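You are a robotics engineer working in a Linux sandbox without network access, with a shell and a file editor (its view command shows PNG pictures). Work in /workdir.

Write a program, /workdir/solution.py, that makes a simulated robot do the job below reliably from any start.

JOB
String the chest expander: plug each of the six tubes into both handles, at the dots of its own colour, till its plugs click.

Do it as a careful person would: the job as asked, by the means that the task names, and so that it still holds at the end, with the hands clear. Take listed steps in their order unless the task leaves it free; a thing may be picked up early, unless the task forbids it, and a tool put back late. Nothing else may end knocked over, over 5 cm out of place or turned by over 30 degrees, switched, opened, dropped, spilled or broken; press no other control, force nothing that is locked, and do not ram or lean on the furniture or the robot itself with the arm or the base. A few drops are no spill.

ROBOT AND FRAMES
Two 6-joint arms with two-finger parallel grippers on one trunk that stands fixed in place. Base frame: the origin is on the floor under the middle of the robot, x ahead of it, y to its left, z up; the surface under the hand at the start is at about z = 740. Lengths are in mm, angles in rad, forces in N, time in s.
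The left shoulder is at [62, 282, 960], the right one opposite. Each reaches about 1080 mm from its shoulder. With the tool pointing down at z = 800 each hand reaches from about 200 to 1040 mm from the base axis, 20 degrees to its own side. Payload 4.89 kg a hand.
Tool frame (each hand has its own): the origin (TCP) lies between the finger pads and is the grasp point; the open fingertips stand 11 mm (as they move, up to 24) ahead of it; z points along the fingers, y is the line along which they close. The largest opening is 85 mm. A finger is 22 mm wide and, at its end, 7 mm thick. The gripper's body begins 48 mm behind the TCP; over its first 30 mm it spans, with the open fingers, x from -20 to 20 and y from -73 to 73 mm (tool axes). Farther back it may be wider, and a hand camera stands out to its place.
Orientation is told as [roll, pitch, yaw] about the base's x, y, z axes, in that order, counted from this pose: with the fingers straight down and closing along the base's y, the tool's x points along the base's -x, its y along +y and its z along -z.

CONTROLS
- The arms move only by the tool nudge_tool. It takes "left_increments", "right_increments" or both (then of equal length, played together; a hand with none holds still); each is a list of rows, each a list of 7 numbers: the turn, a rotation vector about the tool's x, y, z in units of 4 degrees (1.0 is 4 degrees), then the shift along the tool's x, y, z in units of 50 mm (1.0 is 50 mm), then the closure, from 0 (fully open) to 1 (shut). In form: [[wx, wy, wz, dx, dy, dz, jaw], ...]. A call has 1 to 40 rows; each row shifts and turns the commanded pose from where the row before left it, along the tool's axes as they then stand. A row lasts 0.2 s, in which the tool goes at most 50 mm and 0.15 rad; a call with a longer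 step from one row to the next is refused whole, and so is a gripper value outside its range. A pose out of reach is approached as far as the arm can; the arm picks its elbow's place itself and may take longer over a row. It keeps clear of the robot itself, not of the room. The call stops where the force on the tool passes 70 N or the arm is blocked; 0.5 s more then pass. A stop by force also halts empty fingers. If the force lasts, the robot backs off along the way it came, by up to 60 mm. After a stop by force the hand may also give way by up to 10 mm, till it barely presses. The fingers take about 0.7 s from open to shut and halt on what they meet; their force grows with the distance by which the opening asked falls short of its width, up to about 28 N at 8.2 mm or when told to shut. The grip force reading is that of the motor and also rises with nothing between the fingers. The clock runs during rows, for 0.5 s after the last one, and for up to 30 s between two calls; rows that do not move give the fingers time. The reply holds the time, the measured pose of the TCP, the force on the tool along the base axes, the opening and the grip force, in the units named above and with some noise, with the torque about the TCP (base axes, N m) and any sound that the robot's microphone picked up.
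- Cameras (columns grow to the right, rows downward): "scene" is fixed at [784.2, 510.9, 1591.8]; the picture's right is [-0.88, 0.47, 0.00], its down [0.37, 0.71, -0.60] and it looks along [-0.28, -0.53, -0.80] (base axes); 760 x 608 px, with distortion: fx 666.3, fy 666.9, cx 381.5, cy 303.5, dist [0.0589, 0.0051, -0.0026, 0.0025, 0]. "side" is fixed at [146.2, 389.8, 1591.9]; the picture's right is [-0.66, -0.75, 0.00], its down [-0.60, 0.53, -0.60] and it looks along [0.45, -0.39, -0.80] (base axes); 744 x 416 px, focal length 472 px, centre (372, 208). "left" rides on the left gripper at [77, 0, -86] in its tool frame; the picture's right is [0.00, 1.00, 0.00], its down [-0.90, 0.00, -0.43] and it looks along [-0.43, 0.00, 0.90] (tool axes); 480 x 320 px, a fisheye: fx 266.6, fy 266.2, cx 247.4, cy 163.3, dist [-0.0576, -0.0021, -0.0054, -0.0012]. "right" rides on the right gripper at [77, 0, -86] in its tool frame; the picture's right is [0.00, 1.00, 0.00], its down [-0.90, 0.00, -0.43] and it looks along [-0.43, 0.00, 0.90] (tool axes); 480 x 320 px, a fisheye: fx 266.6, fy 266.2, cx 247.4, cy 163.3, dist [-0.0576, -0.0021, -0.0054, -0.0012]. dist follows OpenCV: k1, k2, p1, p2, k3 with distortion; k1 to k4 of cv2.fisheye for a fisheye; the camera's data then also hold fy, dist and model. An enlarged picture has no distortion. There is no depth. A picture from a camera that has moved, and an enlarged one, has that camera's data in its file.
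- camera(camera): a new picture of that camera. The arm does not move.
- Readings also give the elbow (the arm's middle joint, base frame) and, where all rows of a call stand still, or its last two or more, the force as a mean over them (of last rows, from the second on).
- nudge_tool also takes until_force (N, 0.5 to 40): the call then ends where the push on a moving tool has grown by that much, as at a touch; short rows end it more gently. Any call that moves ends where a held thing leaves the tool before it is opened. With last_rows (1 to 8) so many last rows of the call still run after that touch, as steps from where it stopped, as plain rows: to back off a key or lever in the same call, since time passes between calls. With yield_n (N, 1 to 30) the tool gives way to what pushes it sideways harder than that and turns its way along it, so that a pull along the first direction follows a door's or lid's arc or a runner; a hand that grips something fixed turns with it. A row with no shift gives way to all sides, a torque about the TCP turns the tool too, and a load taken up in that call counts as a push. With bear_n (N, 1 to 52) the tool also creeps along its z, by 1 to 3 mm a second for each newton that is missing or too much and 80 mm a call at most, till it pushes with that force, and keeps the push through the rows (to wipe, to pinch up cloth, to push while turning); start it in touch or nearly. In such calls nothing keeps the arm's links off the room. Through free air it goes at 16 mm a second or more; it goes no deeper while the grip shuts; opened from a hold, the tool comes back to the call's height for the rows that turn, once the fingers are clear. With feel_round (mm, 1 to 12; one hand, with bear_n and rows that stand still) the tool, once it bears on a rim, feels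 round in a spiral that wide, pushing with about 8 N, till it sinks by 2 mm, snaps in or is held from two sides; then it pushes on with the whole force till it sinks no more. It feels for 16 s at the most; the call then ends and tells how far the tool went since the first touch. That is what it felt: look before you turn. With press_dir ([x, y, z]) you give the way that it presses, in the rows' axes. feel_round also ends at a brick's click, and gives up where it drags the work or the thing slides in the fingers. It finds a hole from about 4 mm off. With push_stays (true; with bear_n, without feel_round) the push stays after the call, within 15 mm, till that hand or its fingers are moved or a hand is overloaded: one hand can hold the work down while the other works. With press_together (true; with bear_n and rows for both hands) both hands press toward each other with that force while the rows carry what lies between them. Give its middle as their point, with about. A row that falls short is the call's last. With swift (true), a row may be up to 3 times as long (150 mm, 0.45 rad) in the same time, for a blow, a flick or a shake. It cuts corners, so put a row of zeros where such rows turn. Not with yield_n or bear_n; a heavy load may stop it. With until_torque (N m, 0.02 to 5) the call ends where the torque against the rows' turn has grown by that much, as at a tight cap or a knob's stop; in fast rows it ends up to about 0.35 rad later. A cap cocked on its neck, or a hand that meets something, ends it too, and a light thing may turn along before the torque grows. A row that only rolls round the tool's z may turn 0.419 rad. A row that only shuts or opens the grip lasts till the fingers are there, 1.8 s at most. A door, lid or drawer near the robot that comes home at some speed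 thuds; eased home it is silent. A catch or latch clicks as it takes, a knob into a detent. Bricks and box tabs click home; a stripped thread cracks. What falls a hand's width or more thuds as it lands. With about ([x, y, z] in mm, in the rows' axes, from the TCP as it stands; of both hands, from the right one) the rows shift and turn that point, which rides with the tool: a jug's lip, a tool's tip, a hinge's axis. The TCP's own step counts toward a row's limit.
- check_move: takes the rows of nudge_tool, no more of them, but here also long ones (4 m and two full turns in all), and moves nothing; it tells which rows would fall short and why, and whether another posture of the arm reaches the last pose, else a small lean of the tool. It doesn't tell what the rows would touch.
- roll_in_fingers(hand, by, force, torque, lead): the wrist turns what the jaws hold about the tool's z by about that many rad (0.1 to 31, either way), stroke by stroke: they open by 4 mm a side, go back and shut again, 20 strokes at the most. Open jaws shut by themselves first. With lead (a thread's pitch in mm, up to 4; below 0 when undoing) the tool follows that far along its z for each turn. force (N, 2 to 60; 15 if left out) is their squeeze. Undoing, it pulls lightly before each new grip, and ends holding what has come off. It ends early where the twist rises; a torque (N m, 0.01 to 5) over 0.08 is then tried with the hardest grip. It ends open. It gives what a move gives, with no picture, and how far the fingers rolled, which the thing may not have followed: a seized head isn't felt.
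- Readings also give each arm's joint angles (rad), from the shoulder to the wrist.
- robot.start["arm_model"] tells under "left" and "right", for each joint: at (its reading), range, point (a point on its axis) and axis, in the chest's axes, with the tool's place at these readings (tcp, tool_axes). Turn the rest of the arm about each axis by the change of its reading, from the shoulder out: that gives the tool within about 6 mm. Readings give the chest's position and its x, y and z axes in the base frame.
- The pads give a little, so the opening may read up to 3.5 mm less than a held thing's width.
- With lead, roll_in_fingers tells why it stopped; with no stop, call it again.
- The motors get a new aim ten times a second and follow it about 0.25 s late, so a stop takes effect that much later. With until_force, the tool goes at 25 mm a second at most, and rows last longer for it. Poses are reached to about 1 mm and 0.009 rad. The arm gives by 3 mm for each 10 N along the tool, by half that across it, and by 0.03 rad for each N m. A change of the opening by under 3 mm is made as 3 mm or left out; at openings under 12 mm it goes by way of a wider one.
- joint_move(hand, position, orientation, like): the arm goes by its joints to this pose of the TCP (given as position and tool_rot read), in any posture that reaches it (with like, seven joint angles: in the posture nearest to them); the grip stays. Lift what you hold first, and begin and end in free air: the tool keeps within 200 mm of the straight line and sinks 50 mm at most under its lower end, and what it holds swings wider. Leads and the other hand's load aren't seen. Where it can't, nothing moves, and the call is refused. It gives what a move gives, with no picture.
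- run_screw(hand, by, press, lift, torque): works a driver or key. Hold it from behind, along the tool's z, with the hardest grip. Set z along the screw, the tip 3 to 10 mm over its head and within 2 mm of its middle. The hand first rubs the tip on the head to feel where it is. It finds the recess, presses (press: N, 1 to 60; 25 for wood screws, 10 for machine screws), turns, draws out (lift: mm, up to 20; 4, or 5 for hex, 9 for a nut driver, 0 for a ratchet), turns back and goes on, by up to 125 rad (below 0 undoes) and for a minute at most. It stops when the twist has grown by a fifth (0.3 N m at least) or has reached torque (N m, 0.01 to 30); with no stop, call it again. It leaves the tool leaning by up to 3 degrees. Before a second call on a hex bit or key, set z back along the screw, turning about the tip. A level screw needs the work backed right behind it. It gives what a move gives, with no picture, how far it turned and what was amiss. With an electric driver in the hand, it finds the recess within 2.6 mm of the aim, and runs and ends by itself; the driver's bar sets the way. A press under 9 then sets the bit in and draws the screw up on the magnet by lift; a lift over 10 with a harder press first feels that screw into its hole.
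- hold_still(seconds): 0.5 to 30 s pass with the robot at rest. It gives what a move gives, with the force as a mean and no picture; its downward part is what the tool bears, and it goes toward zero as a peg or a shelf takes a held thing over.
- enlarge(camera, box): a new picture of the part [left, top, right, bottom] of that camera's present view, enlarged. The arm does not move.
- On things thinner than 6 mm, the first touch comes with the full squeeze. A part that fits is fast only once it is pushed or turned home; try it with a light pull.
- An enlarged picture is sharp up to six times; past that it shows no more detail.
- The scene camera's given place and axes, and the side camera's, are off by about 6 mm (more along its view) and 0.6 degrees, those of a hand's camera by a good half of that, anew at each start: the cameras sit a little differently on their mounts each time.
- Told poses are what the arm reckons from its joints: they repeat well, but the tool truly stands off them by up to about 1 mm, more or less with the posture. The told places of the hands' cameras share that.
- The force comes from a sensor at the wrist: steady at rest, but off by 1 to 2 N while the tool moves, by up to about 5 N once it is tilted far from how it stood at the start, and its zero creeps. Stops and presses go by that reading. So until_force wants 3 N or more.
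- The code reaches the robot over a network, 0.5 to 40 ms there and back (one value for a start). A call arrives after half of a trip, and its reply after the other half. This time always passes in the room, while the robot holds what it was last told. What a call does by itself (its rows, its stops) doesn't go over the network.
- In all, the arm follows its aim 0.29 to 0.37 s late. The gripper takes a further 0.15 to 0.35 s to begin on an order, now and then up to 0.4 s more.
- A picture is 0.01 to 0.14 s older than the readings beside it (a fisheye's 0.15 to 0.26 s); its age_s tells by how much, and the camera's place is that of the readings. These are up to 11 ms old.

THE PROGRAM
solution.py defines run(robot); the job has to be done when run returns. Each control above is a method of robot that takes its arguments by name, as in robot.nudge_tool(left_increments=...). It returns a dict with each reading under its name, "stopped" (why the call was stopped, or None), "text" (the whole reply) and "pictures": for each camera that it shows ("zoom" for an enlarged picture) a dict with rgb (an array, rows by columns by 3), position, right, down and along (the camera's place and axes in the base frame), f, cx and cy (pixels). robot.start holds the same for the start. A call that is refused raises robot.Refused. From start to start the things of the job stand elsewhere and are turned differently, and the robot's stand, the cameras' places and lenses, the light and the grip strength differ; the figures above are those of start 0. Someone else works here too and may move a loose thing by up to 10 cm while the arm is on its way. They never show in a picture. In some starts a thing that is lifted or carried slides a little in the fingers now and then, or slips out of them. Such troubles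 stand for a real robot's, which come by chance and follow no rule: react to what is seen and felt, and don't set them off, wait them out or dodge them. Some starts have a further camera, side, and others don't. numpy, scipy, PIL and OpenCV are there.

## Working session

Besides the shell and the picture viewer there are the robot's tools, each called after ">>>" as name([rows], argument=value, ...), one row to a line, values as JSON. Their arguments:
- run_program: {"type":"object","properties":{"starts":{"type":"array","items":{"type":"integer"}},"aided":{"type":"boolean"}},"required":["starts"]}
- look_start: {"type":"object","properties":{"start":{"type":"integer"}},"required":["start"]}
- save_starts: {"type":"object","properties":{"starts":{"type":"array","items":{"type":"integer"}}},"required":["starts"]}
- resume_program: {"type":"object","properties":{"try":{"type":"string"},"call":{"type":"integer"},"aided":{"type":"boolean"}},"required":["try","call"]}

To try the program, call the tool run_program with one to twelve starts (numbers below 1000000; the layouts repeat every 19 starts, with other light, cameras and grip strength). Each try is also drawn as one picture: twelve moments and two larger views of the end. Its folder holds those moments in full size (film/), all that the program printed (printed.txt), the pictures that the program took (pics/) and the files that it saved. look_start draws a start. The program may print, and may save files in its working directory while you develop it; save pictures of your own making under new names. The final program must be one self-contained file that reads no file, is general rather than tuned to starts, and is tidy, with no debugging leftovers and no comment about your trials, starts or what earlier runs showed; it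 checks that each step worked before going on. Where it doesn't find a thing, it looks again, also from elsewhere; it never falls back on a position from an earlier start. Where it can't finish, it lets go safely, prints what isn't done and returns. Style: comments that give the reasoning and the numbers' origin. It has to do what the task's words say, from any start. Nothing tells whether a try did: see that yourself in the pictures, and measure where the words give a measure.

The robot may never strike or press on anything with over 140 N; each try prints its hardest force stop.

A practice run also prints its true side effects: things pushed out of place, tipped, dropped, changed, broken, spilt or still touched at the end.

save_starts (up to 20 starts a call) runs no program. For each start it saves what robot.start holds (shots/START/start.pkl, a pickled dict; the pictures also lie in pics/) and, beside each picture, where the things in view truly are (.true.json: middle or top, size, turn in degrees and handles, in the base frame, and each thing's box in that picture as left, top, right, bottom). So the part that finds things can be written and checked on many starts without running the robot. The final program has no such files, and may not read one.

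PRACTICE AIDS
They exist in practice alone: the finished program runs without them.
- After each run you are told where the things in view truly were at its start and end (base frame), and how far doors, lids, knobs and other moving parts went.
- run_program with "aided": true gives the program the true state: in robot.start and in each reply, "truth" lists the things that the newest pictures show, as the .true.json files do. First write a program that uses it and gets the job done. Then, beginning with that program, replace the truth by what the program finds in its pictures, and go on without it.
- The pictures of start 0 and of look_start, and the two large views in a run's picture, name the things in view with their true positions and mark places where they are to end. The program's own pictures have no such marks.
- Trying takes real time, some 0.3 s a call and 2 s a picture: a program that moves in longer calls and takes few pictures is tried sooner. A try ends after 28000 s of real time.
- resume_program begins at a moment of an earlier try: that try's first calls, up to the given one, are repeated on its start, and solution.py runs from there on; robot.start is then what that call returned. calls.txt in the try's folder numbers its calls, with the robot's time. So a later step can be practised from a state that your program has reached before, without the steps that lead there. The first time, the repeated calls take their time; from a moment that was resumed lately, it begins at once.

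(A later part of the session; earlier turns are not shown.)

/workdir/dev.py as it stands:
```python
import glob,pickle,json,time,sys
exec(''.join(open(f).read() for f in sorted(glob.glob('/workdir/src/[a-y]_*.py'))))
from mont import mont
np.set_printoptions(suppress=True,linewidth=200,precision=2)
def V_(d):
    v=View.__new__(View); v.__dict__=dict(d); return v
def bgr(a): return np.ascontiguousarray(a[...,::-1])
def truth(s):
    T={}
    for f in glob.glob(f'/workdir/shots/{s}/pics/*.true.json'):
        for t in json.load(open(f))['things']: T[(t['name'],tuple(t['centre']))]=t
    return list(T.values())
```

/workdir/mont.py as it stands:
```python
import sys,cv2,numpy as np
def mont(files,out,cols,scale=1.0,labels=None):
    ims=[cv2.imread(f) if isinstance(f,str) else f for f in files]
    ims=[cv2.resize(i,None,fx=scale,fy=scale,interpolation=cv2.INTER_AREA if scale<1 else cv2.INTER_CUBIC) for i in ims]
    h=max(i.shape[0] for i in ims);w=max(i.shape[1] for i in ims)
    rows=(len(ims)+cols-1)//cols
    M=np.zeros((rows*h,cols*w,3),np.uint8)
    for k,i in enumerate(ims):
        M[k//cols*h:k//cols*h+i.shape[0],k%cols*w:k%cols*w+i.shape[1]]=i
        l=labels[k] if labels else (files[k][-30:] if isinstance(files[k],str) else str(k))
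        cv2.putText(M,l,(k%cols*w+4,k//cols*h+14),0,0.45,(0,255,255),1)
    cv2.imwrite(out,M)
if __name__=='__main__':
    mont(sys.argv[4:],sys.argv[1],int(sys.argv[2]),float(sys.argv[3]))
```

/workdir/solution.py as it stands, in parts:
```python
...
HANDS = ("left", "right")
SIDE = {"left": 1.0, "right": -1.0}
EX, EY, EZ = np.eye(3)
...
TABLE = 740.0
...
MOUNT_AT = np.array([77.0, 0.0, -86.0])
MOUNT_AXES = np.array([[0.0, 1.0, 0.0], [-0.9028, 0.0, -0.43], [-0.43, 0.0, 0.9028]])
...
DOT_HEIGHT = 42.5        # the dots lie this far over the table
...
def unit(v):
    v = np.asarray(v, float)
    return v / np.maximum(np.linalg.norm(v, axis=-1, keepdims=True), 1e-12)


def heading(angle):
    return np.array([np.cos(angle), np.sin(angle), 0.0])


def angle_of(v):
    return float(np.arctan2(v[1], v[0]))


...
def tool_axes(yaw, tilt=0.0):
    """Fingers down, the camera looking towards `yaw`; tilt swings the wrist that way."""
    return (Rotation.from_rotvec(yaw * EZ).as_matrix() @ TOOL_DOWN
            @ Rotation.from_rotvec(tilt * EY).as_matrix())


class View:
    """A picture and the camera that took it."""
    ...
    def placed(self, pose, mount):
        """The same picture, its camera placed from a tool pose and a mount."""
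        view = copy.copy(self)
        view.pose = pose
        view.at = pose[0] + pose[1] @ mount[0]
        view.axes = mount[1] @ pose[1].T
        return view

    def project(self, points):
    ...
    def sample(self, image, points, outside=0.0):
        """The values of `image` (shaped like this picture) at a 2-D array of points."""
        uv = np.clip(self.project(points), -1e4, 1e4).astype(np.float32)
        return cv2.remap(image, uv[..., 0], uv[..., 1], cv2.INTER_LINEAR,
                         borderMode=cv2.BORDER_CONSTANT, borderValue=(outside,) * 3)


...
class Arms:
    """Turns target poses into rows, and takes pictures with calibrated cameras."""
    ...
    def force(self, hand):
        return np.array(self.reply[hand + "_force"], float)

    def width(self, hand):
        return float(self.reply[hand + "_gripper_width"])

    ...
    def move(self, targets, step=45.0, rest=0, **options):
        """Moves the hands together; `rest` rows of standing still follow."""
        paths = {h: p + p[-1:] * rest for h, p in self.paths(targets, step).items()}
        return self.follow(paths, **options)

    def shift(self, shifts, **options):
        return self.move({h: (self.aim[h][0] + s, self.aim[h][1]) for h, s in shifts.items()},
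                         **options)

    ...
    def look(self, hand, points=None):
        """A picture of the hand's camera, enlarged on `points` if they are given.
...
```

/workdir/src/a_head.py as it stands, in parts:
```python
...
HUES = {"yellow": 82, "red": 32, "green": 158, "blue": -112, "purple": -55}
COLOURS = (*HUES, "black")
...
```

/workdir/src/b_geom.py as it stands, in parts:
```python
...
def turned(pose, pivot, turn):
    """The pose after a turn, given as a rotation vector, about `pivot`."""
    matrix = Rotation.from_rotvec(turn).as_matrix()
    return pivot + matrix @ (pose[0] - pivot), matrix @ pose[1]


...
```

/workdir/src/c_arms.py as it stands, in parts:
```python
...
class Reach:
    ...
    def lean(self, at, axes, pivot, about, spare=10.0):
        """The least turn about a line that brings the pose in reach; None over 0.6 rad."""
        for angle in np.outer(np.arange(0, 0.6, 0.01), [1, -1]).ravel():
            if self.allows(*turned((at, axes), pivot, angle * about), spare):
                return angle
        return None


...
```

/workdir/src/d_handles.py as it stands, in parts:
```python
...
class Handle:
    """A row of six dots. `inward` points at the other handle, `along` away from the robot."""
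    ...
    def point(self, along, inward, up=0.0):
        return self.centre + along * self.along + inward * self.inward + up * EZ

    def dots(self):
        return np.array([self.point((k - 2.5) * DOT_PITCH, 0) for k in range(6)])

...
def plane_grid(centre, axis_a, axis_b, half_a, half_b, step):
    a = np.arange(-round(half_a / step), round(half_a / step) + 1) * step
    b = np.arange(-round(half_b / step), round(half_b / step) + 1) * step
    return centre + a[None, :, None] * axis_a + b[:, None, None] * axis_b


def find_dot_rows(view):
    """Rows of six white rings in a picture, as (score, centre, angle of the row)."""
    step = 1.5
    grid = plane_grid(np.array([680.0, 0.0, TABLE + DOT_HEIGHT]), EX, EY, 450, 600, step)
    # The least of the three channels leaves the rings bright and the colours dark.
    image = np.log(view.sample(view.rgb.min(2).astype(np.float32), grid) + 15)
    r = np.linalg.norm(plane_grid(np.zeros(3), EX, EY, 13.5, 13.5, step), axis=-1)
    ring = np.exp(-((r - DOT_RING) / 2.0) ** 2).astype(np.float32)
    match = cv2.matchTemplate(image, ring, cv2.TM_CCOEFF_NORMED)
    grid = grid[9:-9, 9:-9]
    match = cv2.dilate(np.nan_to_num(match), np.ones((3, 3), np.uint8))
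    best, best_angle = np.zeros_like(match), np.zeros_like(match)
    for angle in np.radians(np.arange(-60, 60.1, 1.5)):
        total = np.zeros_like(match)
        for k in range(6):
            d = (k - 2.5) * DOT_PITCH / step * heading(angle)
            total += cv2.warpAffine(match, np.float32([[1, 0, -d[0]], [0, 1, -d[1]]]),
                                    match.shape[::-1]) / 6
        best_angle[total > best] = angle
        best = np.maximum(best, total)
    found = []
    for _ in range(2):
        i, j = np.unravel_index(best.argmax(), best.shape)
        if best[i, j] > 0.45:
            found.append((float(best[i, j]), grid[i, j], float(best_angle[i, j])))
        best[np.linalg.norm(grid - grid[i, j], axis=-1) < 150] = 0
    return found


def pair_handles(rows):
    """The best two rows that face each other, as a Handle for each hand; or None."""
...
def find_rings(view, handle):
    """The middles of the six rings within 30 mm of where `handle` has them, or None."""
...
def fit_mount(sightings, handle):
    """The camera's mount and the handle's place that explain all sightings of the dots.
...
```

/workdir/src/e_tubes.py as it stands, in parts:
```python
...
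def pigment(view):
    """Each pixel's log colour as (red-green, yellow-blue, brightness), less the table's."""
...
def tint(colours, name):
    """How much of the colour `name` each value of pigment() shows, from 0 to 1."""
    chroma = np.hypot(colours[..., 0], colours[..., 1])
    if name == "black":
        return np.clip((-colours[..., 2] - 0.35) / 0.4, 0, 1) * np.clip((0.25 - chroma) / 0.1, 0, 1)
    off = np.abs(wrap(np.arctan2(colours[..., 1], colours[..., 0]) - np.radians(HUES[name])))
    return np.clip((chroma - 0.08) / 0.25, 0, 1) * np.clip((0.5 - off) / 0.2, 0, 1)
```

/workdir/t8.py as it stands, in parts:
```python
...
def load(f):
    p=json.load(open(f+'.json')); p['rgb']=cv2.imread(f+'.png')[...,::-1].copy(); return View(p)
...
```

View /workdir/v/a.png

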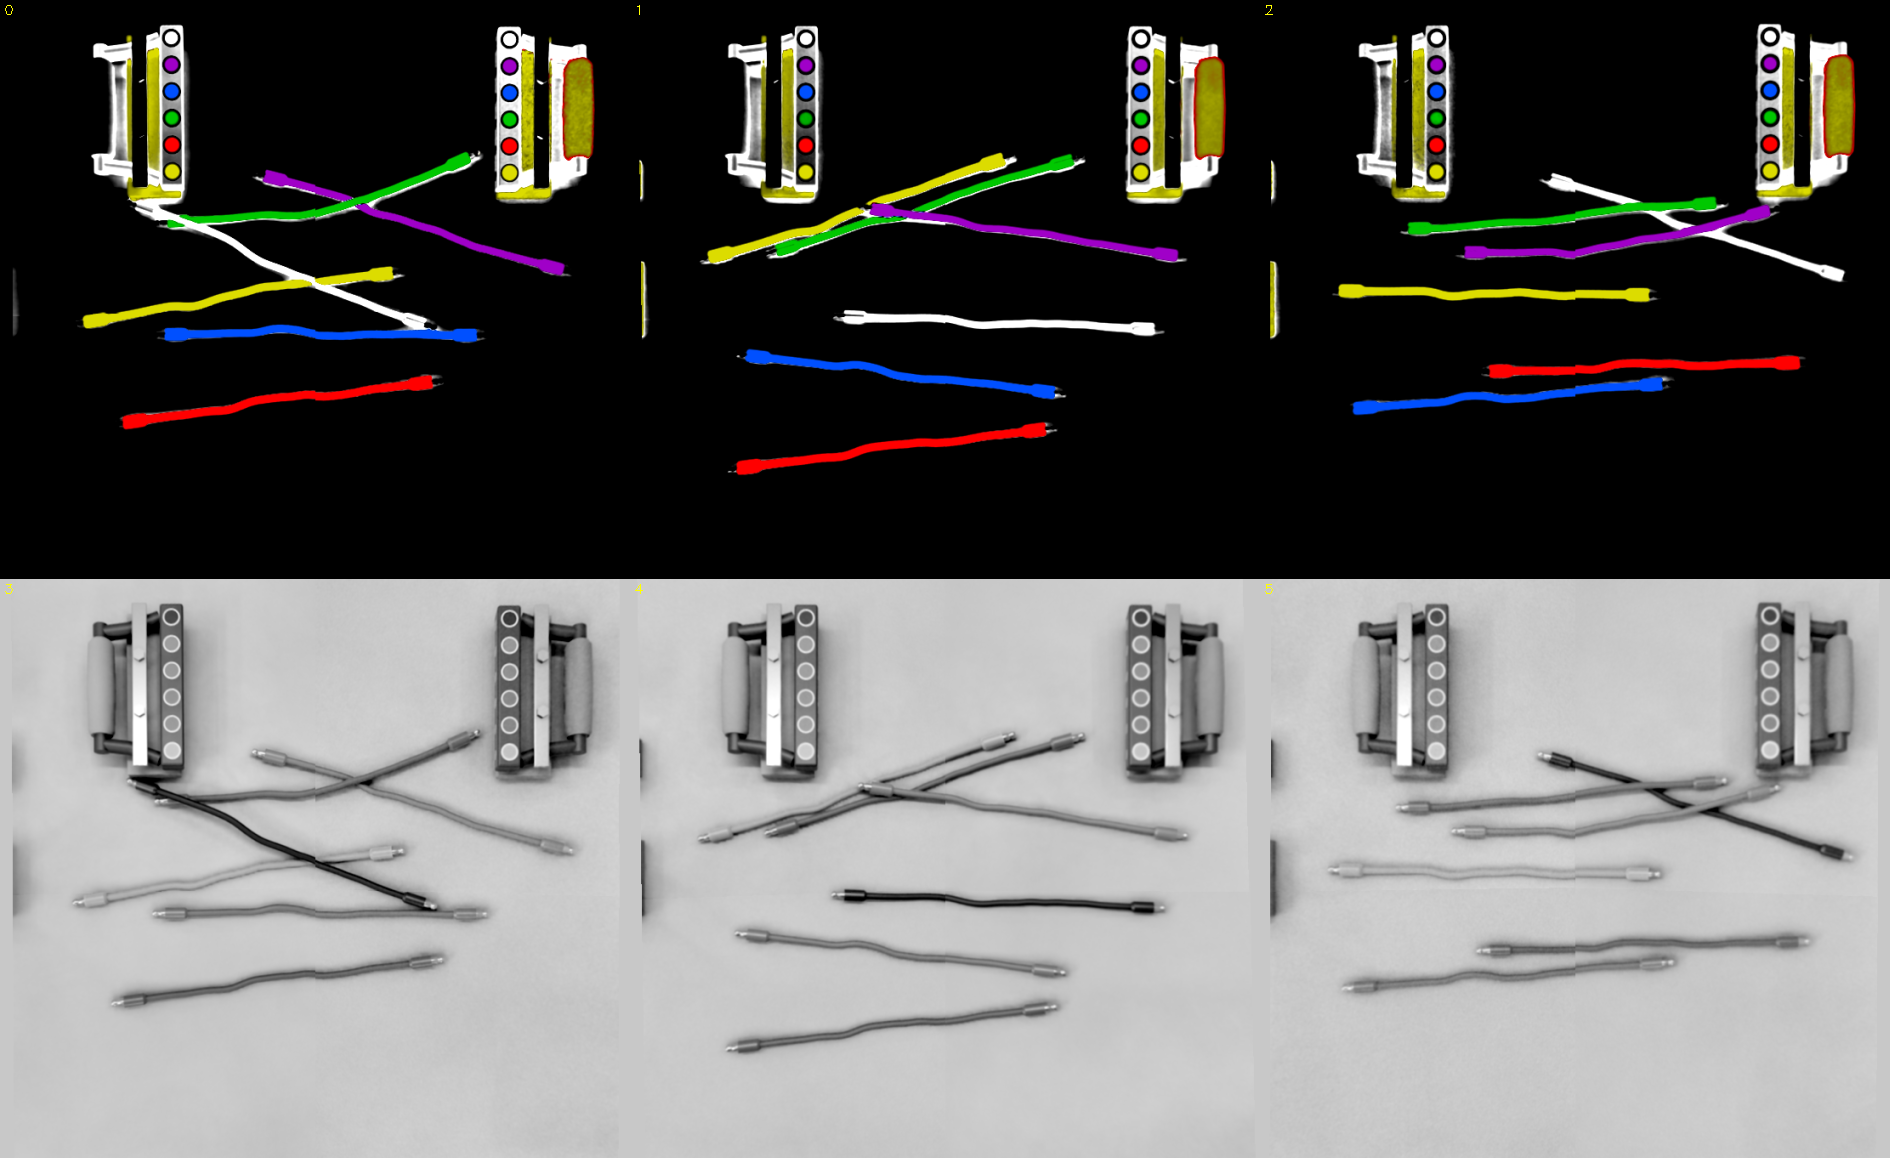

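```bash
cd /workdir && python3 - <<'E'
p='src/d_handles.py'; s=open(p).read()
s=s.replace('''def find_dot_rows(view):
    """Rows of six white rings in a picture, as (score, centre, angle of the row)."""
    step = 1.5
    grid = plane_grid(np.array([680.0, 0.0, TABLE + DOT_HEIGHT]), EX, EY, 450, 600, step)
''','''def find_dot_rows(view, near=(680, 0), within=(450, 600)):
    """Rows of six white rings in a picture, as (score, centre, angle of the row).

    The search covers all that the hands reach, unless it is narrowed.
    """
    step = 1.5
    grid = plane_grid(np.r_[near[:2], TABLE + DOT_HEIGHT], EX, EY, *within, step)
''')
open(p,'w').write(s)
p='src/e_tubes.py'; s=open(p).read()
s=s.replace("(-colours[..., 2] - 0.35) / 0.4","(-colours[..., 2] - 0.5) / 0.4")
s+='''

def read_colours(view, handle):
    """The names of the six dots' colours: each name goes to one dot."""
    colours = pigment(view)
    seen = np.array([np.median(view.sample(colours, plane_grid(dot, EX, EY, 3, 3, 1)), (0, 1))
                     for dot in handle.dots()])
    pure = np.array([0.45 * heading(np.radians(hue))[:2] for hue in HUES.values()] + [[0, 0]])
    cost = np.linalg.norm(seen[:, None, :2] - pure, axis=-1) ** 2
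    return [COLOURS[k] for k in linear_sum_assignment(cost)[1]]
'''
open(p,'w').write(s)
E
cat > ex8.py <<'E'

import pickle
CAL_VIEWS = ((0, 0, 300), (0, -0.35, 200), (0.7, 0, 200), (-1.4, 0, 200), (0, 0.2, 200))
def camera_pose(arms,hand,target,yaw,tilt,distance):
    axes = tool_axes(yaw, tilt)
    pose = (target - axes @ (MOUNT_AXES[2] * distance + MOUNT_AT), axes)
    about = unit(np.cross(EZ, target - arms.reach[hand].shoulder))
    return turned(pose, target, about * (arms.reach[hand].lean(*pose, target, about, 25) or 0))

def run(robot):
    arms=Arms(robot); log={}
    rows=[r for p in robot.start['pictures'].values() for r in find_dot_rows(View(p))]
    handles=pair_handles(rows)
    out={h:angle_of(-handles[h].inward) for h in HANDS}
    S={h:[] for h in HANDS}; first={}
    for yaw,tilt,d in CAL_VIEWS:
        ok=arms.move({h:camera_pose(arms,h,handles[h].centre,out[h]+SIDE[h]*yaw,tilt,d) for h in HANDS},rest=2)
        if not ok: print('move failed',yaw,tilt)
        for h in HANDS:
            H=handles[h]
            if h not in first:
                first[h]=arms.look(h,[H.point(a,b) for a in (-150,150) for b in (-60,160)])
                r=find_dot_rows(first[h],H.centre,(170,170))
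                H=handles[h]=Handle(r[0][1],heading(r[0][2]-SIDE[h]*np.pi/2)); v=first[h]
            else: v=arms.look(h,[H.point(a,b) for a in (-115,115) for b in (-40,40)])
            m=find_rings(v,H)
            if m is None: print('no rings',h,yaw,tilt); continue
            S[h].append((v,v.project(m)))
            arms.mount[h],handles[h],miss=fit_mount(S[h],H)
    for h in HANDS:
        H=handles[h]; H.colours=read_colours(first[h].placed(first[h].pose,arms.mount[h]),H)
        _,_,miss=fit_mount(S[h],H)
        print(h,np.round(arms.mount[h][0]-MOUNT_AT,1),np.round(H.centre,1),round(angle_of(H.along),4),round(miss,3),''.join(c[:1] for c in H.colours))
    log['handles']={h:(handles[h].centre,handles[h].inward) for h in HANDS}; log['mount']=arms.mount
    log['cal']={h:[(v.__dict__,uv) for v,uv in S[h]] for h in HANDS}
    # touch the bar
    arms.opening={h:0 for h in HANDS}
    arms.move({h:(handles[h].point(-58,0,70),tool_axes(out[h])) for h in HANDS})
    arms.move({h:(handles[h].point(-58,0,30),tool_axes(out[h])) for h in HANDS},rest=2)
    for h in HANDS:
        arms.move({h:(handles[h].point(-58,0,18),tool_axes(out[h]))},step=1,until_force=5,free=False)
        print(h,'touch',arms.pose(h)[0][2],arms.force(h),arms.width(h),end=' ')
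    arms.shift({h:60*EZ for h in HANDS})
    arms.opening={h:85 for h in HANDS}
    mid=(handles['left'].centre+handles['right'].centre)/2; U=unit(handles['left'].along+handles['right'].along); V=np.cross(EZ,U)
    base=mid-190*U+20*V; base[2]=TABLE
    T={}
    for h in HANDS:
        axes=tool_axes(out[h],0.12); T[h]=(base+SIDE[h]*145*V+520*EZ-axes@MOUNT_AT,axes)
    print(arms.move(T,rest=2),arms.reply['stopped'])
    log['survey']=[]
    for h in HANDS:
        for a,b in ((-380,10),(-10,380)):
            v=arms.look(h,[base+x*U+SIDE[h]*y*V for x in (a,b) for y in (0,400)])
            log['survey'].append((h,v.__dict__))
    log['base']=base
    pickle.dump(log,open('log.pkl','wb'))
E
cat src/[a-z]_*.py ex8.py > solution.py
```

```text
(no output)
```

>>> run_program(starts=[1,6,7,10,11,12,13,14,15,16,17,18])

```text
start 1: the program ran to its end; ended at 36 s after 25 calls; force stops 0; side effects: none; picture: runs/009_start1/film.png
truly, at the start (base frame, mm): yellow tube middle [630.0, 73.0, 750.0]; yellow plug middle [719.0, 225.0, 747.0], turned -29.0 degrees; yellow plug middle [538.0, -76.0, 749.0], turned -174.0 degrees; red tube middle [573.0, -122.0, 748.0]; red plug middle [550.0, 53.0, 747.0], turned -170.0 degrees; red plug middle [594.0, -297.0, 747.0], turned 5.0 degrees; green tube middle [821.0, -15.0, 745.0]; green plug middle [791.0, 159.0, 747.0], turned 10.0 degrees; green plug middle [850.0, -189.0, 747.0], turned -170.0 degrees; blue tube middle [598.0, 27.0, 745.0]; blue plug middle [658.0, 194.0, 747.0], turned 161.0 degrees; blue plug middle [540.0, -139.0, 747.0], turned -15.0 degrees; purple tube middle [752.0, -18.0, 745.0]; purple plug middle [747.0, 158.0, 747.0], turned -171.0 degrees; purple plug middle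 [759.0, -194.0, 747.0], turned 0.0 degrees; black tube middle [674.0, -131.0, 745.0]
truly, at the end (base frame, mm): yellow tube middle [630.0, 73.0, 750.0]; yellow plug middle [719.0, 225.0, 747.0], turned -29.0 degrees; yellow plug middle [538.0, -76.0, 749.0], turned -174.0 degrees; red tube middle [573.0, -122.0, 748.0]; red plug middle [550.0, 53.0, 747.0], turned -170.0 degrees; red plug middle [594.0, -297.0, 747.0], turned 5.0 degrees; green tube middle [821.0, -15.0, 745.0]; green plug middle [791.0, 159.0, 747.0], turned 10.0 degrees; green plug middle [850.0, -189.0, 747.0], turned -170.0 degrees; blue tube middle [598.0, 27.0, 745.0]; blue plug middle [658.0, 194.0, 747.0], turned 161.0 degrees; blue plug middle [540.0, -139.0, 747.0], turned -15.0 degrees; purple tube middle [752.0, -18.0, 745.0]; purple plug middle [747.0, 158.0, 747.0], turned -171.0 degrees; purple plug middle [759.0, -194.0, 747.0], turned 0.0 degrees; black tube middle [674.0, -131.0, 745.0]
left [ 1.1 -0.5  1.1] [911.7 122.9 783.3] 0.0025 0.067 yrgbpb
right [ 2.5  3.6 -7. ] [ 912.7 -262.6  782.6] 0.0002 0.061 yrgbpb
left touch 807.0 [0.2 0.  1.6] 0.0 right touch 806.8 [0.5 0.  0.8] 0.0 True None

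start 6: the program ran to its end; ended at 35 s after 25 calls; force stops 0; side effects: none; picture: runs/009_start6/film.png
truly, at the start (base frame, mm): yellow tube middle [657.0, 55.0, 745.0]; yellow plug middle [660.0, 232.0, 747.0], turned -174.0 degrees; yellow plug middle [655.0, -121.0, 747.0], turned -3.0 degrees; red tube middle [570.0, -120.0, 745.0]; red plug middle [567.0, 57.0, 747.0], turned -179.0 degrees; red plug middle [575.0, -296.0, 747.0], turned 1.0 degrees; green tube middle [747.0, -24.0, 748.0]; green plug middle [734.0, 152.0, 747.0], turned 1.0 degrees; green plug middle [762.0, -200.0, 747.0], turned -174.0 degrees; blue tube middle [536.0, 39.0, 745.0]; blue plug middle [523.0, 215.0, 747.0], turned -175.0 degrees; blue plug middle [550.0, -137.0, 747.0], turned 4.0 degrees; purple tube middle [718.0, -89.0, 748.0]; purple plug middle [706.0, 87.0, 747.0], turned 179.0 degrees; purple plug middle [752.0, -261.0, 747.0], turned -6.0 degrees; black tube middle [735.0, -181.0, 745.0]
truly, at the end (base frame, mm): yellow tube middle [657.0, 55.0, 745.0]; yellow plug middle [660.0, 232.0, 747.0], turned -174.0 degrees; yellow plug middle [655.0, -121.0, 747.0], turned -3.0 degrees; red tube middle [570.0, -120.0, 745.0]; red plug middle [567.0, 57.0, 747.0], turned -179.0 degrees; red plug middle [575.0, -296.0, 747.0], turned 1.0 degrees; green tube middle [747.0, -24.0, 748.0]; green plug middle [734.0, 152.0, 747.0], turned 1.0 degrees; green plug middle [762.0, -200.0, 747.0], turned -174.0 degrees; blue tube middle [536.0, 39.0, 745.0]; blue plug middle [523.0, 215.0, 747.0], turned -175.0 degrees; blue plug middle [550.0, -137.0, 747.0], turned 4.0 degrees; purple tube middle [718.0, -89.0, 748.0]; purple plug middle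 [706.0, 87.0, 747.0], turned 179.0 degrees; purple plug middle [752.0, -261.0, 747.0], turned -6.0 degrees; black tube middle [735.0, -181.0, 745.0]
left [ 0.9  0.4 -2.8] [862.  122.5 783. ] 0.0015 0.104 yrgbpb
right [-1.6  4.3 -1.2] [ 862.2 -262.5  782.6] -0.0003 0.042 yrgbpb
left touch 806.3 [0.  0.4 1. ] 0.0 right touch 806.1 [ 0.3 -0.6  1.2] 0.0 True None

start 7: the program ran to its end; ended at 36 s after 25 calls; force stops 0; side effects: none; picture: runs/009_start7/film.png
truly, at the start (base frame, mm): yellow tube middle [796.0, 58.0, 745.0]; yellow plug middle [657.0, 164.0, 747.0], turned -132.0 degrees; yellow plug middle [955.0, -13.0, 747.0], turned 74.0 degrees; red tube middle [555.0, -134.0, 745.0]; red plug middle [585.0, 40.0, 747.0], turned 170.0 degrees; red plug middle [526.0, -308.0, 747.0], turned -10.0 degrees; green tube middle [776.0, 7.0, 749.0]; green plug middle [761.0, 182.0, 747.0], turned -163.0 degrees; green plug middle [798.0, -168.0, 747.0], turned 8.0 degrees; blue tube middle [605.0, -23.0, 745.0]; blue plug middle [606.0, 153.0, 747.0], turned -179.0 degrees; blue plug middle [605.0, -200.0, 747.0], turned -1.0 degrees; purple tube middle [692.0, -84.0, 745.0]; purple plug middle [706.0, 92.0, 747.0], turned 176.0 degrees; purple plug middle [678.0, -260.0, 747.0], turned -6.0 degrees; black tube middle [620.0, -137.0, 745.0]
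truly, at the end (base frame, mm): yellow tube middle [796.0, 58.0, 745.0]; yellow plug middle [657.0, 164.0, 747.0], turned -132.0 degrees; yellow plug middle [955.0, -13.0, 747.0], turned 74.0 degrees; red tube middle [555.0, -134.0, 745.0]; red plug middle [585.0, 40.0, 747.0], turned 170.0 degrees; red plug middle [526.0, -308.0, 747.0], turned -10.0 degrees; green tube middle [776.0, 7.0, 749.0]; green plug middle [761.0, 182.0, 747.0], turned -163.0 degrees; green plug middle [798.0, -168.0, 747.0], turned 8.0 degrees; blue tube middle [605.0, -23.0, 745.0]; blue plug middle [606.0, 153.0, 747.0], turned -179.0 degrees; blue plug middle [605.0, -200.0, 747.0], turned -1.0 degrees; purple tube middle [692.0, -84.0, 745.0]; purple plug middle [706.0, 92.0, 747.0], turned 176.0 degrees; purple plug middle [678.0, -260.0, 747.0], turned -6.0 degrees; black tube middle [620.0, -137.0, 745.0]
left [ 0.3 -4.4 -2.3] [862.4 123.2 782.4] 0.0037 0.064 yrgbpb
right [ 0.7  2.3 -2.3] [ 862.6 -262.1  781. ] 0.0037 0.06 yrgbpb
left touch 806.5 [-0.2  0.   0.9] 0.0 right touch 804.7 [0.2 0.2 1.4] 0.0 True None

start 10: the program ran to its end; ended at 37 s after 25 calls; force stops 0; side effects: none; picture: runs/009_start10/film.png
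truly, at the start (base frame, mm): yellow tube middle [536.0, 26.0, 747.0]; yellow plug middle [609.0, 186.0, 747.0], turned 158.0 degrees; yellow plug middle [460.0, -133.0, 747.0], turned -25.0 degrees; red tube middle [503.0, -19.0, 745.0]; red plug middle [511.0, 158.0, 747.0], turned 175.0 degrees; red plug middle [506.0, -195.0, 747.0], turned 3.0 degrees; green tube middle [719.0, 47.0, 745.0]; green plug middle [699.0, 222.0, 747.0], turned 3.0 degrees; green plug middle [757.0, -125.0, 747.0], turned -163.0 degrees; blue tube middle [540.0, -46.0, 749.0]; blue plug middle [508.0, 127.0, 757.0], turned 16.0 degrees; blue plug middle [554.0, -221.0, 747.0], turned -180.0 degrees; purple tube middle [689.0, -44.0, 745.0]; purple plug middle [658.0, 130.0, 747.0], turned 10.0 degrees; purple plug middle [725.0, -217.0, 747.0], turned -164.0 degrees; black tube middle [591.0, -96.0, 745.0]
truly, at the end (base frame, mm): yellow tube middle [536.0, 26.0, 747.0]; yellow plug middle [609.0, 186.0, 747.0], turned 158.0 degrees; yellow plug middle [460.0, -133.0, 747.0], turned -25.0 degrees; red tube middle [503.0, -19.0, 745.0]; red plug middle [511.0, 158.0, 747.0], turned 175.0 degrees; red plug middle [506.0, -195.0, 747.0], turned 3.0 degrees; green tube middle [719.0, 47.0, 745.0]; green plug middle [699.0, 222.0, 747.0], turned 3.0 degrees; green plug middle [757.0, -125.0, 747.0], turned -163.0 degrees; blue tube middle [540.0, -46.0, 749.0]; blue plug middle [508.0, 127.0, 757.0], turned 16.0 degrees; blue plug middle [554.0, -221.0, 747.0], turned -180.0 degrees; purple tube middle [689.0, -44.0, 745.0]; purple plug middle [658.0, 130.0, 747.0], turned 10.0 degrees; purple plug middle [725.0, -217.0, 747.0], turned -164.0 degrees; black tube middle [591.0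, -96.0, 745.0]
left [-3.8 -3.  -0.8] [812.  123.  782.4] 0.0011 0.041 yrgbpb
right [0.9 1.1 2.4] [ 812.1 -263.   782.8] 0.0015 0.052 yrgbpb
left touch 806.2 [ 0.1  0.3 -0.4] 0.0 right touch 805.6 [-0.3  0.1  1.1] 0.0 True None

start 11: the program ran to its end; ended at 35 s after 25 calls; force stops 0; side effects: none; picture: runs/009_start11/film.png
truly, at the start (base frame, mm): yellow tube middle [718.0, -62.0, 749.0]; yellow plug middle [673.0, 109.0, 747.0], turned 12.0 degrees; yellow plug middle [767.0, -231.0, 747.0], turned -162.0 degrees; red tube middle [598.0, -216.0, 749.0]; red plug middle [709.0, -80.0, 758.0], turned -34.0 degrees; red plug middle [468.0, -335.0, 747.0], turned 131.0 degrees; green tube middle [670.0, -121.0, 745.0]; green plug middle [654.0, 55.0, 747.0], turned -175.0 degrees; green plug middle [683.0, -297.0, 747.0], turned 4.0 degrees; blue tube middle [496.0, -93.0, 745.0]; blue plug middle [557.0, 73.0, 747.0], turned 159.0 degrees; blue plug middle [441.0, -260.0, 747.0], turned -15.0 degrees; purple tube middle [709.0, -233.0, 745.0]; purple plug middle [734.0, -58.0, 747.0], turned 7.0 degrees; purple plug middle [691.0, -408.0, 747.0], turned 175.0 degrees; black tube middle [478.0, -104.0, 749.0]
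truly, at the end (base frame, mm): yellow tube middle [718.0, -62.0, 749.0]; yellow plug middle [673.0, 109.0, 747.0], turned 12.0 degrees; yellow plug middle [767.0, -231.0, 747.0], turned -162.0 degrees; red tube middle [598.0, -216.0, 749.0]; red plug middle [709.0, -80.0, 758.0], turned -34.0 degrees; red plug middle [468.0, -335.0, 747.0], turned 131.0 degrees; green tube middle [670.0, -121.0, 745.0]; green plug middle [654.0, 55.0, 747.0], turned -175.0 degrees; green plug middle [683.0, -297.0, 747.0], turned 4.0 degrees; blue tube middle [496.0, -93.0, 745.0]; blue plug middle [557.0, 73.0, 747.0], turned 159.0 degrees; blue plug middle [441.0, -260.0, 747.0], turned -15.0 degrees; purple tube middle [709.0, -233.0, 745.0]; purple plug middle [734.0, -58.0, 747.0], turned 7.0 degrees; purple plug middle [691.0, -408.0, 747.0], turned 175.0 degrees; black tube middle [478.0, -104.0, 749.0]
left [-3.4  2.   0.5] [812.3  23.4 782.1] 0.0023 0.077 yrgbpb
right [-0.2  1.8 -6.8] [ 812.8 -363.3  782.5] 0.0016 0.056 yrgbpb
left touch 805.9 [-0.1  0.4  0.8] 0.0 right touch 806.0 [-0.3 -0.1  1.8] 0.0 True None

start 12: the program ran to its end; ended at 37 s after 25 calls; force stops 0; side effects: none; picture: runs/009_start12/film.png
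truly, at the start (base frame, mm): yellow tube middle [725.0, -3.0, 745.0]; yellow plug middle [682.0, 168.0, 747.0], turned -164.0 degrees; yellow plug middle [767.0, -175.0, 747.0], turned 13.0 degrees; red tube middle [543.0, -15.0, 745.0]; red plug middle [544.0, 161.0, 747.0], turned 179.0 degrees; red plug middle [543.0, -192.0, 747.0], turned 0.0 degrees; green tube middle [723.0, -71.0, 745.0]; green plug middle [685.0, 101.0, 747.0], turned 12.0 degrees; green plug middle [758.0, -244.0, 747.0], turned -169.0 degrees; blue tube middle [581.0, -86.0, 745.0]; blue plug middle [575.0, 91.0, 747.0], turned -1.0 degrees; blue plug middle [601.0, -261.0, 747.0], turned -172.0 degrees; purple tube middle [699.0, -149.0, 748.0]; purple plug middle [739.0, 22.0, 747.0], turned -167.0 degrees; purple plug middle [665.0, -322.0, 747.0], turned -10.0 degrees; black tube middle [690.0, -207.0, 748.0]
truly, at the end (base frame, mm): yellow tube middle [725.0, -3.0, 745.0]; yellow plug middle [682.0, 168.0, 747.0], turned -164.0 degrees; yellow plug middle [767.0, -175.0, 747.0], turned 13.0 degrees; red tube middle [543.0, -15.0, 745.0]; red plug middle [544.0, 161.0, 747.0], turned 179.0 degrees; red plug middle [543.0, -192.0, 747.0], turned 0.0 degrees; green tube middle [723.0, -71.0, 745.0]; green plug middle [685.0, 101.0, 747.0], turned 12.0 degrees; green plug middle [758.0, -244.0, 747.0], turned -169.0 degrees; blue tube middle [581.0, -86.0, 745.0]; blue plug middle [575.0, 91.0, 747.0], turned -1.0 degrees; blue plug middle [601.0, -261.0, 747.0], turned -172.0 degrees; purple tube middle [699.0, -149.0, 748.0]; purple plug middle [739.0, 22.0, 747.0], turned -167.0 degrees; purple plug middle [665.0, -322.0, 747.0], turned -10.0 degrees; black tube middle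 [690.0, -207.0, 748.0]
left [ 1.6 -1.1 -8.7] [862.3  74.  782.3] 0.0064 0.107 yrgbpb
right [-5.7 -2.3  1.2] [ 862.2 -312.7  782.7] 0.0002 0.048 yrgbpb
left touch 805.7 [ 0.7 -0.1  0.9] 0.0 right touch 805.7 [-0.2  0.2  0.8] 0.0 True None

start 13: the program ran to its end; ended at 35 s after 25 calls; force stops 0; side effects: none; picture: runs/009_start13/film.png
truly, at the start (base frame, mm): yellow tube middle [740.0, 87.0, 747.0]; yellow plug middle [705.0, 259.0, 747.0], turned -162.0 degrees; yellow plug middle [748.0, -89.0, 747.0], turned -22.0 degrees; red tube middle [505.0, 15.0, 745.0]; red plug middle [514.0, 192.0, 747.0], turned 177.0 degrees; red plug middle [496.0, -161.0, 747.0], turned -3.0 degrees; green tube middle [758.0, -15.0, 745.0]; green plug middle [683.0, 144.0, 747.0], turned 29.0 degrees; green plug middle [813.0, -183.0, 747.0], turned -166.0 degrees; blue tube middle [599.0, -10.0, 745.0]; blue plug middle [594.0, 166.0, 747.0], turned -177.0 degrees; blue plug middle [605.0, -187.0, 747.0], turned 1.0 degrees; purple tube middle [729.0, -25.0, 749.0]; purple plug middle [748.0, 150.0, 747.0], turned -178.0 degrees; purple plug middle [711.0, -200.0, 747.0], turned -7.0 degrees; black tube middle [642.0, -85.0, 745.0]
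truly, at the end (base frame, mm): yellow tube middle [740.0, 87.0, 747.0]; yellow plug middle [705.0, 259.0, 747.0], turned -162.0 degrees; yellow plug middle [748.0, -89.0, 747.0], turned -22.0 degrees; red tube middle [505.0, 15.0, 745.0]; red plug middle [514.0, 192.0, 747.0], turned 177.0 degrees; red plug middle [496.0, -161.0, 747.0], turned -3.0 degrees; green tube middle [758.0, -15.0, 745.0]; green plug middle [683.0, 144.0, 747.0], turned 29.0 degrees; green plug middle [813.0, -183.0, 747.0], turned -166.0 degrees; blue tube middle [599.0, -10.0, 745.0]; blue plug middle [594.0, 166.0, 747.0], turned -177.0 degrees; blue plug middle [605.0, -187.0, 747.0], turned 1.0 degrees; purple tube middle [729.0, -25.0, 749.0]; purple plug middle [748.0, 150.0, 747.0], turned -178.0 degrees; purple plug middle [711.0, -200.0, 747.0], turned -7.0 degrees; black tube middle [642.0, -85.0, 745.0]
left [ 2.2 -1.4  0.6] [862.4 123.  782.5] 0.0013 0.054 yrgbpb
right [ 0.8 -1.7 -0.7] [ 862.3 -263.   781.8] 0.001 0.127 yrgbpb
left touch 806.6 [-0.4  1.   0.7] 0.0 right touch 806.0 [ 0.3 -0.2  1.2] 0.0 True None

start 14: the program ran to its end; ended at 37 s after 25 calls; force stops 0; side effects: none; picture: runs/009_start14/film.png
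truly, at the start (base frame, mm): yellow tube middle [688.0, 6.0, 746.0]; yellow plug middle [657.0, 180.0, 747.0], turned -172.0 degrees; yellow plug middle [741.0, -161.0, 747.0], turned 22.0 degrees; red tube middle [486.0, -61.0, 745.0]; red plug middle [490.0, 116.0, 747.0], turned 179.0 degrees; red plug middle [481.0, -237.0, 747.0], turned -2.0 degrees; green tube middle [657.0, -108.0, 751.0]; green plug middle [576.0, 48.0, 747.0], turned 22.0 degrees; green plug middle [752.0, -255.0, 748.0], turned -134.0 degrees; blue tube middle [565.0, -78.0, 745.0]; blue plug middle [562.0, 99.0, 747.0], turned -1.0 degrees; blue plug middle [567.0, -255.0, 747.0], turned -180.0 degrees; purple tube middle [754.0, -152.0, 752.0]; purple plug middle [876.0, -31.0, 747.0], turned -74.0 degrees; purple plug middle [680.0, -307.0, 747.0], turned 166.0 degrees; black tube middle [680.0, -180.0, 748.0]
truly, at the end (base frame, mm): yellow tube middle [688.0, 6.0, 746.0]; yellow plug middle [657.0, 180.0, 747.0], turned -172.0 degrees; yellow plug middle [741.0, -161.0, 747.0], turned 22.0 degrees; red tube middle [486.0, -61.0, 745.0]; red plug middle [490.0, 116.0, 747.0], turned 179.0 degrees; red plug middle [481.0, -237.0, 747.0], turned -2.0 degrees; green tube middle [657.0, -108.0, 751.0]; green plug middle [576.0, 48.0, 747.0], turned 22.0 degrees; green plug middle [752.0, -255.0, 748.0], turned -134.0 degrees; blue tube middle [565.0, -78.0, 745.0]; blue plug middle [562.0, 99.0, 747.0], turned -1.0 degrees; blue plug middle [567.0, -255.0, 747.0], turned -180.0 degrees; purple tube middle [754.0, -152.0, 752.0]; purple plug middle [876.0, -31.0, 747.0], turned -74.0 degrees; purple plug middle [680.0, -307.0, 747.0], turned 166.0 degrees; black tube middle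 [680.0, -180.0, 748.0]
left [-1.2  3.2 -2. ] [812.1  74.1 782.1] -0.0012 0.072 yrgbpb
right [ 3.5 -1.2 -5. ] [ 812.7 -312.5  782.2] 0.0001 0.099 yrgbpb
left touch 805.9 [ 0.3 -0.4  1.3] 0.0 right touch 805.5 [0.3 0.6 0.6] 0.0 True None

start 15: the program ran to its end; ended at 35 s after 25 calls; force stops 0; side effects: none; picture: runs/009_start15/film.png
truly, at the start (base frame, mm): yellow tube middle [655.0, -23.0, 745.0]; yellow plug middle [655.0, 153.0, 747.0], turned -176.0 degrees; yellow plug middle [655.0, -200.0, 747.0], turned -2.0 degrees; red tube middle [534.0, -69.0, 749.0]; red plug middle [500.0, 104.0, 747.0], turned 8.0 degrees; red plug middle [583.0, -238.0, 747.0], turned -146.0 degrees; green tube middle [733.0, 55.0, 752.0]; green plug middle [688.0, 225.0, 747.0], turned 16.0 degrees; green plug middle [776.0, -115.0, 749.0], turned -122.0 degrees; blue tube middle [559.0, -43.0, 745.0]; blue plug middle [588.0, 130.0, 747.0], turned -5.0 degrees; blue plug middle [513.0, -213.0, 747.0], turned 164.0 degrees; purple tube middle [757.0, -32.0, 745.0]; purple plug middle [743.0, 144.0, 747.0], turned -178.0 degrees; purple plug middle [770.0, -208.0, 747.0], turned 2.0 degrees; black tube middle [732.0, -134.0, 748.0]
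truly, at the end (base frame, mm): yellow tube middle [655.0, -23.0, 745.0]; yellow plug middle [655.0, 153.0, 747.0], turned -176.0 degrees; yellow plug middle [655.0, -200.0, 747.0], turned -2.0 degrees; red tube middle [534.0, -69.0, 749.0]; red plug middle [500.0, 104.0, 747.0], turned 8.0 degrees; red plug middle [583.0, -238.0, 747.0], turned -146.0 degrees; green tube middle [733.0, 55.0, 752.0]; green plug middle [688.0, 225.0, 747.0], turned 16.0 degrees; green plug middle [776.0, -115.0, 749.0], turned -122.0 degrees; blue tube middle [559.0, -43.0, 745.0]; blue plug middle [588.0, 130.0, 747.0], turned -5.0 degrees; blue plug middle [513.0, -213.0, 747.0], turned 164.0 degrees; purple tube middle [757.0, -32.0, 745.0]; purple plug middle [743.0, 144.0, 747.0], turned -178.0 degrees; purple plug middle [770.0, -208.0, 747.0], turned 2.0 degrees; black tube middle [732.0, -134.0, 748.0]
left [-2.   2.7 -0.7] [862.  123.3 782.6] 0.0009 0.058 yrgbpb
right [ 1.5 -0.1 -4.2] [ 861.8 -262.5  781.7] -0.0017 0.062 yrgbpb
left touch 805.8 [-0.4 -0.6  0.9] 0.0 right touch 805.6 [ 0.8 -0.5  1.2] 0.0 True None

start 16: the program ran to its end; ended at 35 s after 25 calls; force stops 0; side effects: none; picture: runs/009_start16/film.png
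truly, at the start (base frame, mm): yellow tube middle [599.0, -78.0, 748.0]; yellow plug middle [652.0, 90.0, 747.0], turned -15.0 degrees; yellow plug middle [536.0, -242.0, 747.0], turned 180.0 degrees; red tube middle [499.0, -254.0, 745.0]; red plug middle [484.0, -78.0, 747.0], turned -175.0 degrees; red plug middle [513.0, -429.0, 747.0], turned 5.0 degrees; green tube middle [631.0, -77.0, 748.0]; green plug middle [548.0, 79.0, 747.0], turned -137.0 degrees; green plug middle [699.0, -239.0, 747.0], turned 19.0 degrees; blue tube middle [470.0, -70.0, 745.0]; blue plug middle [508.0, 102.0, 747.0], turned 168.0 degrees; blue plug middle [435.0, -243.0, 747.0], turned 170.0 degrees; purple tube middle [531.0, -130.0, 748.0]; purple plug middle [452.0, 28.0, 747.0], turned -118.0 degrees; purple plug middle [592.0, -295.0, 747.0], turned 15.0 degrees; black tube middle [603.0, -279.0, 745.0]
truly, at the end (base frame, mm): yellow tube middle [599.0, -78.0, 748.0]; yellow plug middle [652.0, 90.0, 747.0], turned -15.0 degrees; yellow plug middle [536.0, -242.0, 747.0], turned 180.0 degrees; red tube middle [499.0, -254.0, 745.0]; red plug middle [484.0, -78.0, 747.0], turned -175.0 degrees; red plug middle [513.0, -429.0, 747.0], turned 5.0 degrees; green tube middle [631.0, -77.0, 748.0]; green plug middle [548.0, 79.0, 747.0], turned -137.0 degrees; green plug middle [699.0, -239.0, 747.0], turned 19.0 degrees; blue tube middle [470.0, -70.0, 745.0]; blue plug middle [508.0, 102.0, 747.0], turned 168.0 degrees; blue plug middle [435.0, -243.0, 747.0], turned 170.0 degrees; purple tube middle [531.0, -130.0, 748.0]; purple plug middle [452.0, 28.0, 747.0], turned -118.0 degrees; purple plug middle [592.0, -295.0, 747.0], turned 15.0 degrees; black tube middle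 [603.0, -279.0, 745.0]
left [ 0.7  1.9 -5.3] [762.7  23.3 781.7] -0.0013 0.092 yrgbpb
right [ 3.9  0.4 -2.9] [ 762.6 -363.5  782.8] 0.0026 0.125 yrgbpb
left touch 806.1 [-0.5 -0.1  1.1] 0.0 right touch 806.4 [0.1 0.2 0.8] 0.0 True None

start 17: the program ran to its end; ended at 36 s after 25 calls; force stops 0; side effects: none; picture: runs/009_start17/film.png
truly, at the start (base frame, mm): yellow tube middle [815.0, 84.0, 745.0]; yellow plug middle [699.0, 213.0, 747.0], turned 33.0 degrees; yellow plug middle [962.0, -9.0, 747.0], turned -113.0 degrees; red tube middle [512.0, 6.0, 745.0]; red plug middle [485.0, 181.0, 747.0], turned -171.0 degrees; red plug middle [538.0, -169.0, 747.0], turned 9.0 degrees; green tube middle [725.0, -18.0, 745.0]; green plug middle [700.0, 157.0, 747.0], turned 10.0 degrees; green plug middle [748.0, -193.0, 747.0], turned -172.0 degrees; blue tube middle [553.0, -51.0, 745.0]; blue plug middle [552.0, 125.0, 747.0], turned -179.0 degrees; blue plug middle [554.0, -228.0, 747.0], turned -1.0 degrees; purple tube middle [686.0, -132.0, 745.0]; purple plug middle [693.0, 45.0, 747.0], turned -178.0 degrees; purple plug middle [680.0, -308.0, 747.0], turned -4.0 degrees; black tube middle [627.0, -97.0, 745.0]
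truly, at the end (base frame, mm): yellow tube middle [815.0, 84.0, 745.0]; yellow plug middle [699.0, 213.0, 747.0], turned 33.0 degrees; yellow plug middle [962.0, -9.0, 747.0], turned -113.0 degrees; red tube middle [512.0, 6.0, 745.0]; red plug middle [485.0, 181.0, 747.0], turned -171.0 degrees; red plug middle [538.0, -169.0, 747.0], turned 9.0 degrees; green tube middle [725.0, -18.0, 745.0]; green plug middle [700.0, 157.0, 747.0], turned 10.0 degrees; green plug middle [748.0, -193.0, 747.0], turned -172.0 degrees; blue tube middle [553.0, -51.0, 745.0]; blue plug middle [552.0, 125.0, 747.0], turned -179.0 degrees; blue plug middle [554.0, -228.0, 747.0], turned -1.0 degrees; purple tube middle [686.0, -132.0, 745.0]; purple plug middle [693.0, 45.0, 747.0], turned -178.0 degrees; purple plug middle [680.0, -308.0, 747.0], turned -4.0 degrees; black tube middle [627.0, -97.0, 745.0]
left [ 2.8  1.9 -5.1] [861.4 122.7 781.7] 0.0006 0.06 yrgbpb
right [ 4.9  1.1 -1.2] [ 862.5 -263.3  781.5] 0.0031 0.035 yrgbpb
left touch 805.4 [-0.1  0.2  1.3] 0.0 right touch 806.2 [-0.3  0.5  1.5] 0.0 True None

start 18: the program ran to its end; ended at 35 s after 25 calls; force stops 0; side effects: none; picture: runs/009_start18/film.png
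truly, at the start (base frame, mm): yellow tube middle [512.0, -26.0, 748.0]; yellow plug middle [549.0, 145.0, 747.0], turned -8.0 degrees; yellow plug middle [450.0, -191.0, 747.0], turned 173.0 degrees; red tube middle [497.0, -167.0, 745.0]; red plug middle [486.0, 9.0, 747.0], turned 2.0 degrees; red plug middle [502.0, -344.0, 747.0], turned -2.0 degrees; green tube middle [689.0, -13.0, 748.0]; green plug middle [604.0, 141.0, 747.0], turned 26.0 degrees; green plug middle [787.0, -159.0, 747.0], turned -127.0 degrees; blue tube middle [616.0, -21.0, 748.0]; blue plug middle [700.0, 134.0, 747.0], turned 169.0 degrees; blue plug middle [546.0, -183.0, 747.0], turned -21.0 degrees; purple tube middle [708.0, -178.0, 745.0]; purple plug middle [728.0, -2.0, 747.0], turned 175.0 degrees; purple plug middle [696.0, -354.0, 747.0], turned -2.0 degrees; black tube middle [592.0, -133.0, 748.0]
truly, at the end (base frame, mm): yellow tube middle [512.0, -26.0, 748.0]; yellow plug middle [549.0, 145.0, 747.0], turned -8.0 degrees; yellow plug middle [450.0, -191.0, 747.0], turned 173.0 degrees; red tube middle [497.0, -167.0, 745.0]; red plug middle [486.0, 9.0, 747.0], turned 2.0 degrees; red plug middle [502.0, -344.0, 747.0], turned -2.0 degrees; green tube middle [689.0, -13.0, 748.0]; green plug middle [604.0, 141.0, 747.0], turned 26.0 degrees; green plug middle [787.0, -159.0, 747.0], turned -127.0 degrees; blue tube middle [616.0, -21.0, 748.0]; blue plug middle [700.0, 134.0, 747.0], turned 169.0 degrees; blue plug middle [546.0, -183.0, 747.0], turned -21.0 degrees; purple tube middle [708.0, -178.0, 745.0]; purple plug middle [728.0, -2.0, 747.0], turned 175.0 degrees; purple plug middle [696.0, -354.0, 747.0], turned -2.0 degrees; black tube middle [592.0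, -133.0, 748.0]
left [ 0.2 -3.7  4.2] [812.1  72.9 782.2] -0.0016 0.069 yrgbpb
right [-1.9  0.8 -1.2] [ 811.8 -312.3  782. ] -0.0063 0.105 yrgbpb
left touch 805.8 [0.7 0.3 1.1] 0.0 right touch 805.8 [ 0.  -0.1  0.1] 0.0 True None
```

```bash
cd /workdir && cat > t7.py <<'E'
from dev import *
ims=[];S=[int(a) for a in sys.argv[1:]]
for s in S:
    L=pickle.load(open(f'runs/009_start{s}/log.pkl','rb'))
    base=L['base']+6*EZ
    g=plane_grid(base,-EY,-EX,420,390,1.)
    out=np.zeros(g.shape,np.float32)
    for h,d in L['survey']:
        v=V_(d); im=v.sample(v.rgb.astype(np.float32),g); ok=v.sample(np.ones(v.rgb.shape[:2],np.float32),g)>.999
        ok&=(SIDE[h]*(g[...,1]-base[1])>0)|(out.sum(-1)==0)
        out[ok]=im[ok]
    ims.append(bgr(np.clip(out*1.3,0,255).astype(np.uint8)))
mont(ims,'v/a.png',4,.58,[str(i) for i in S])
E
python3 t7.py 1 6 7 10 11 12 13 14 15 16 17 18
```

```text
(no output)
```

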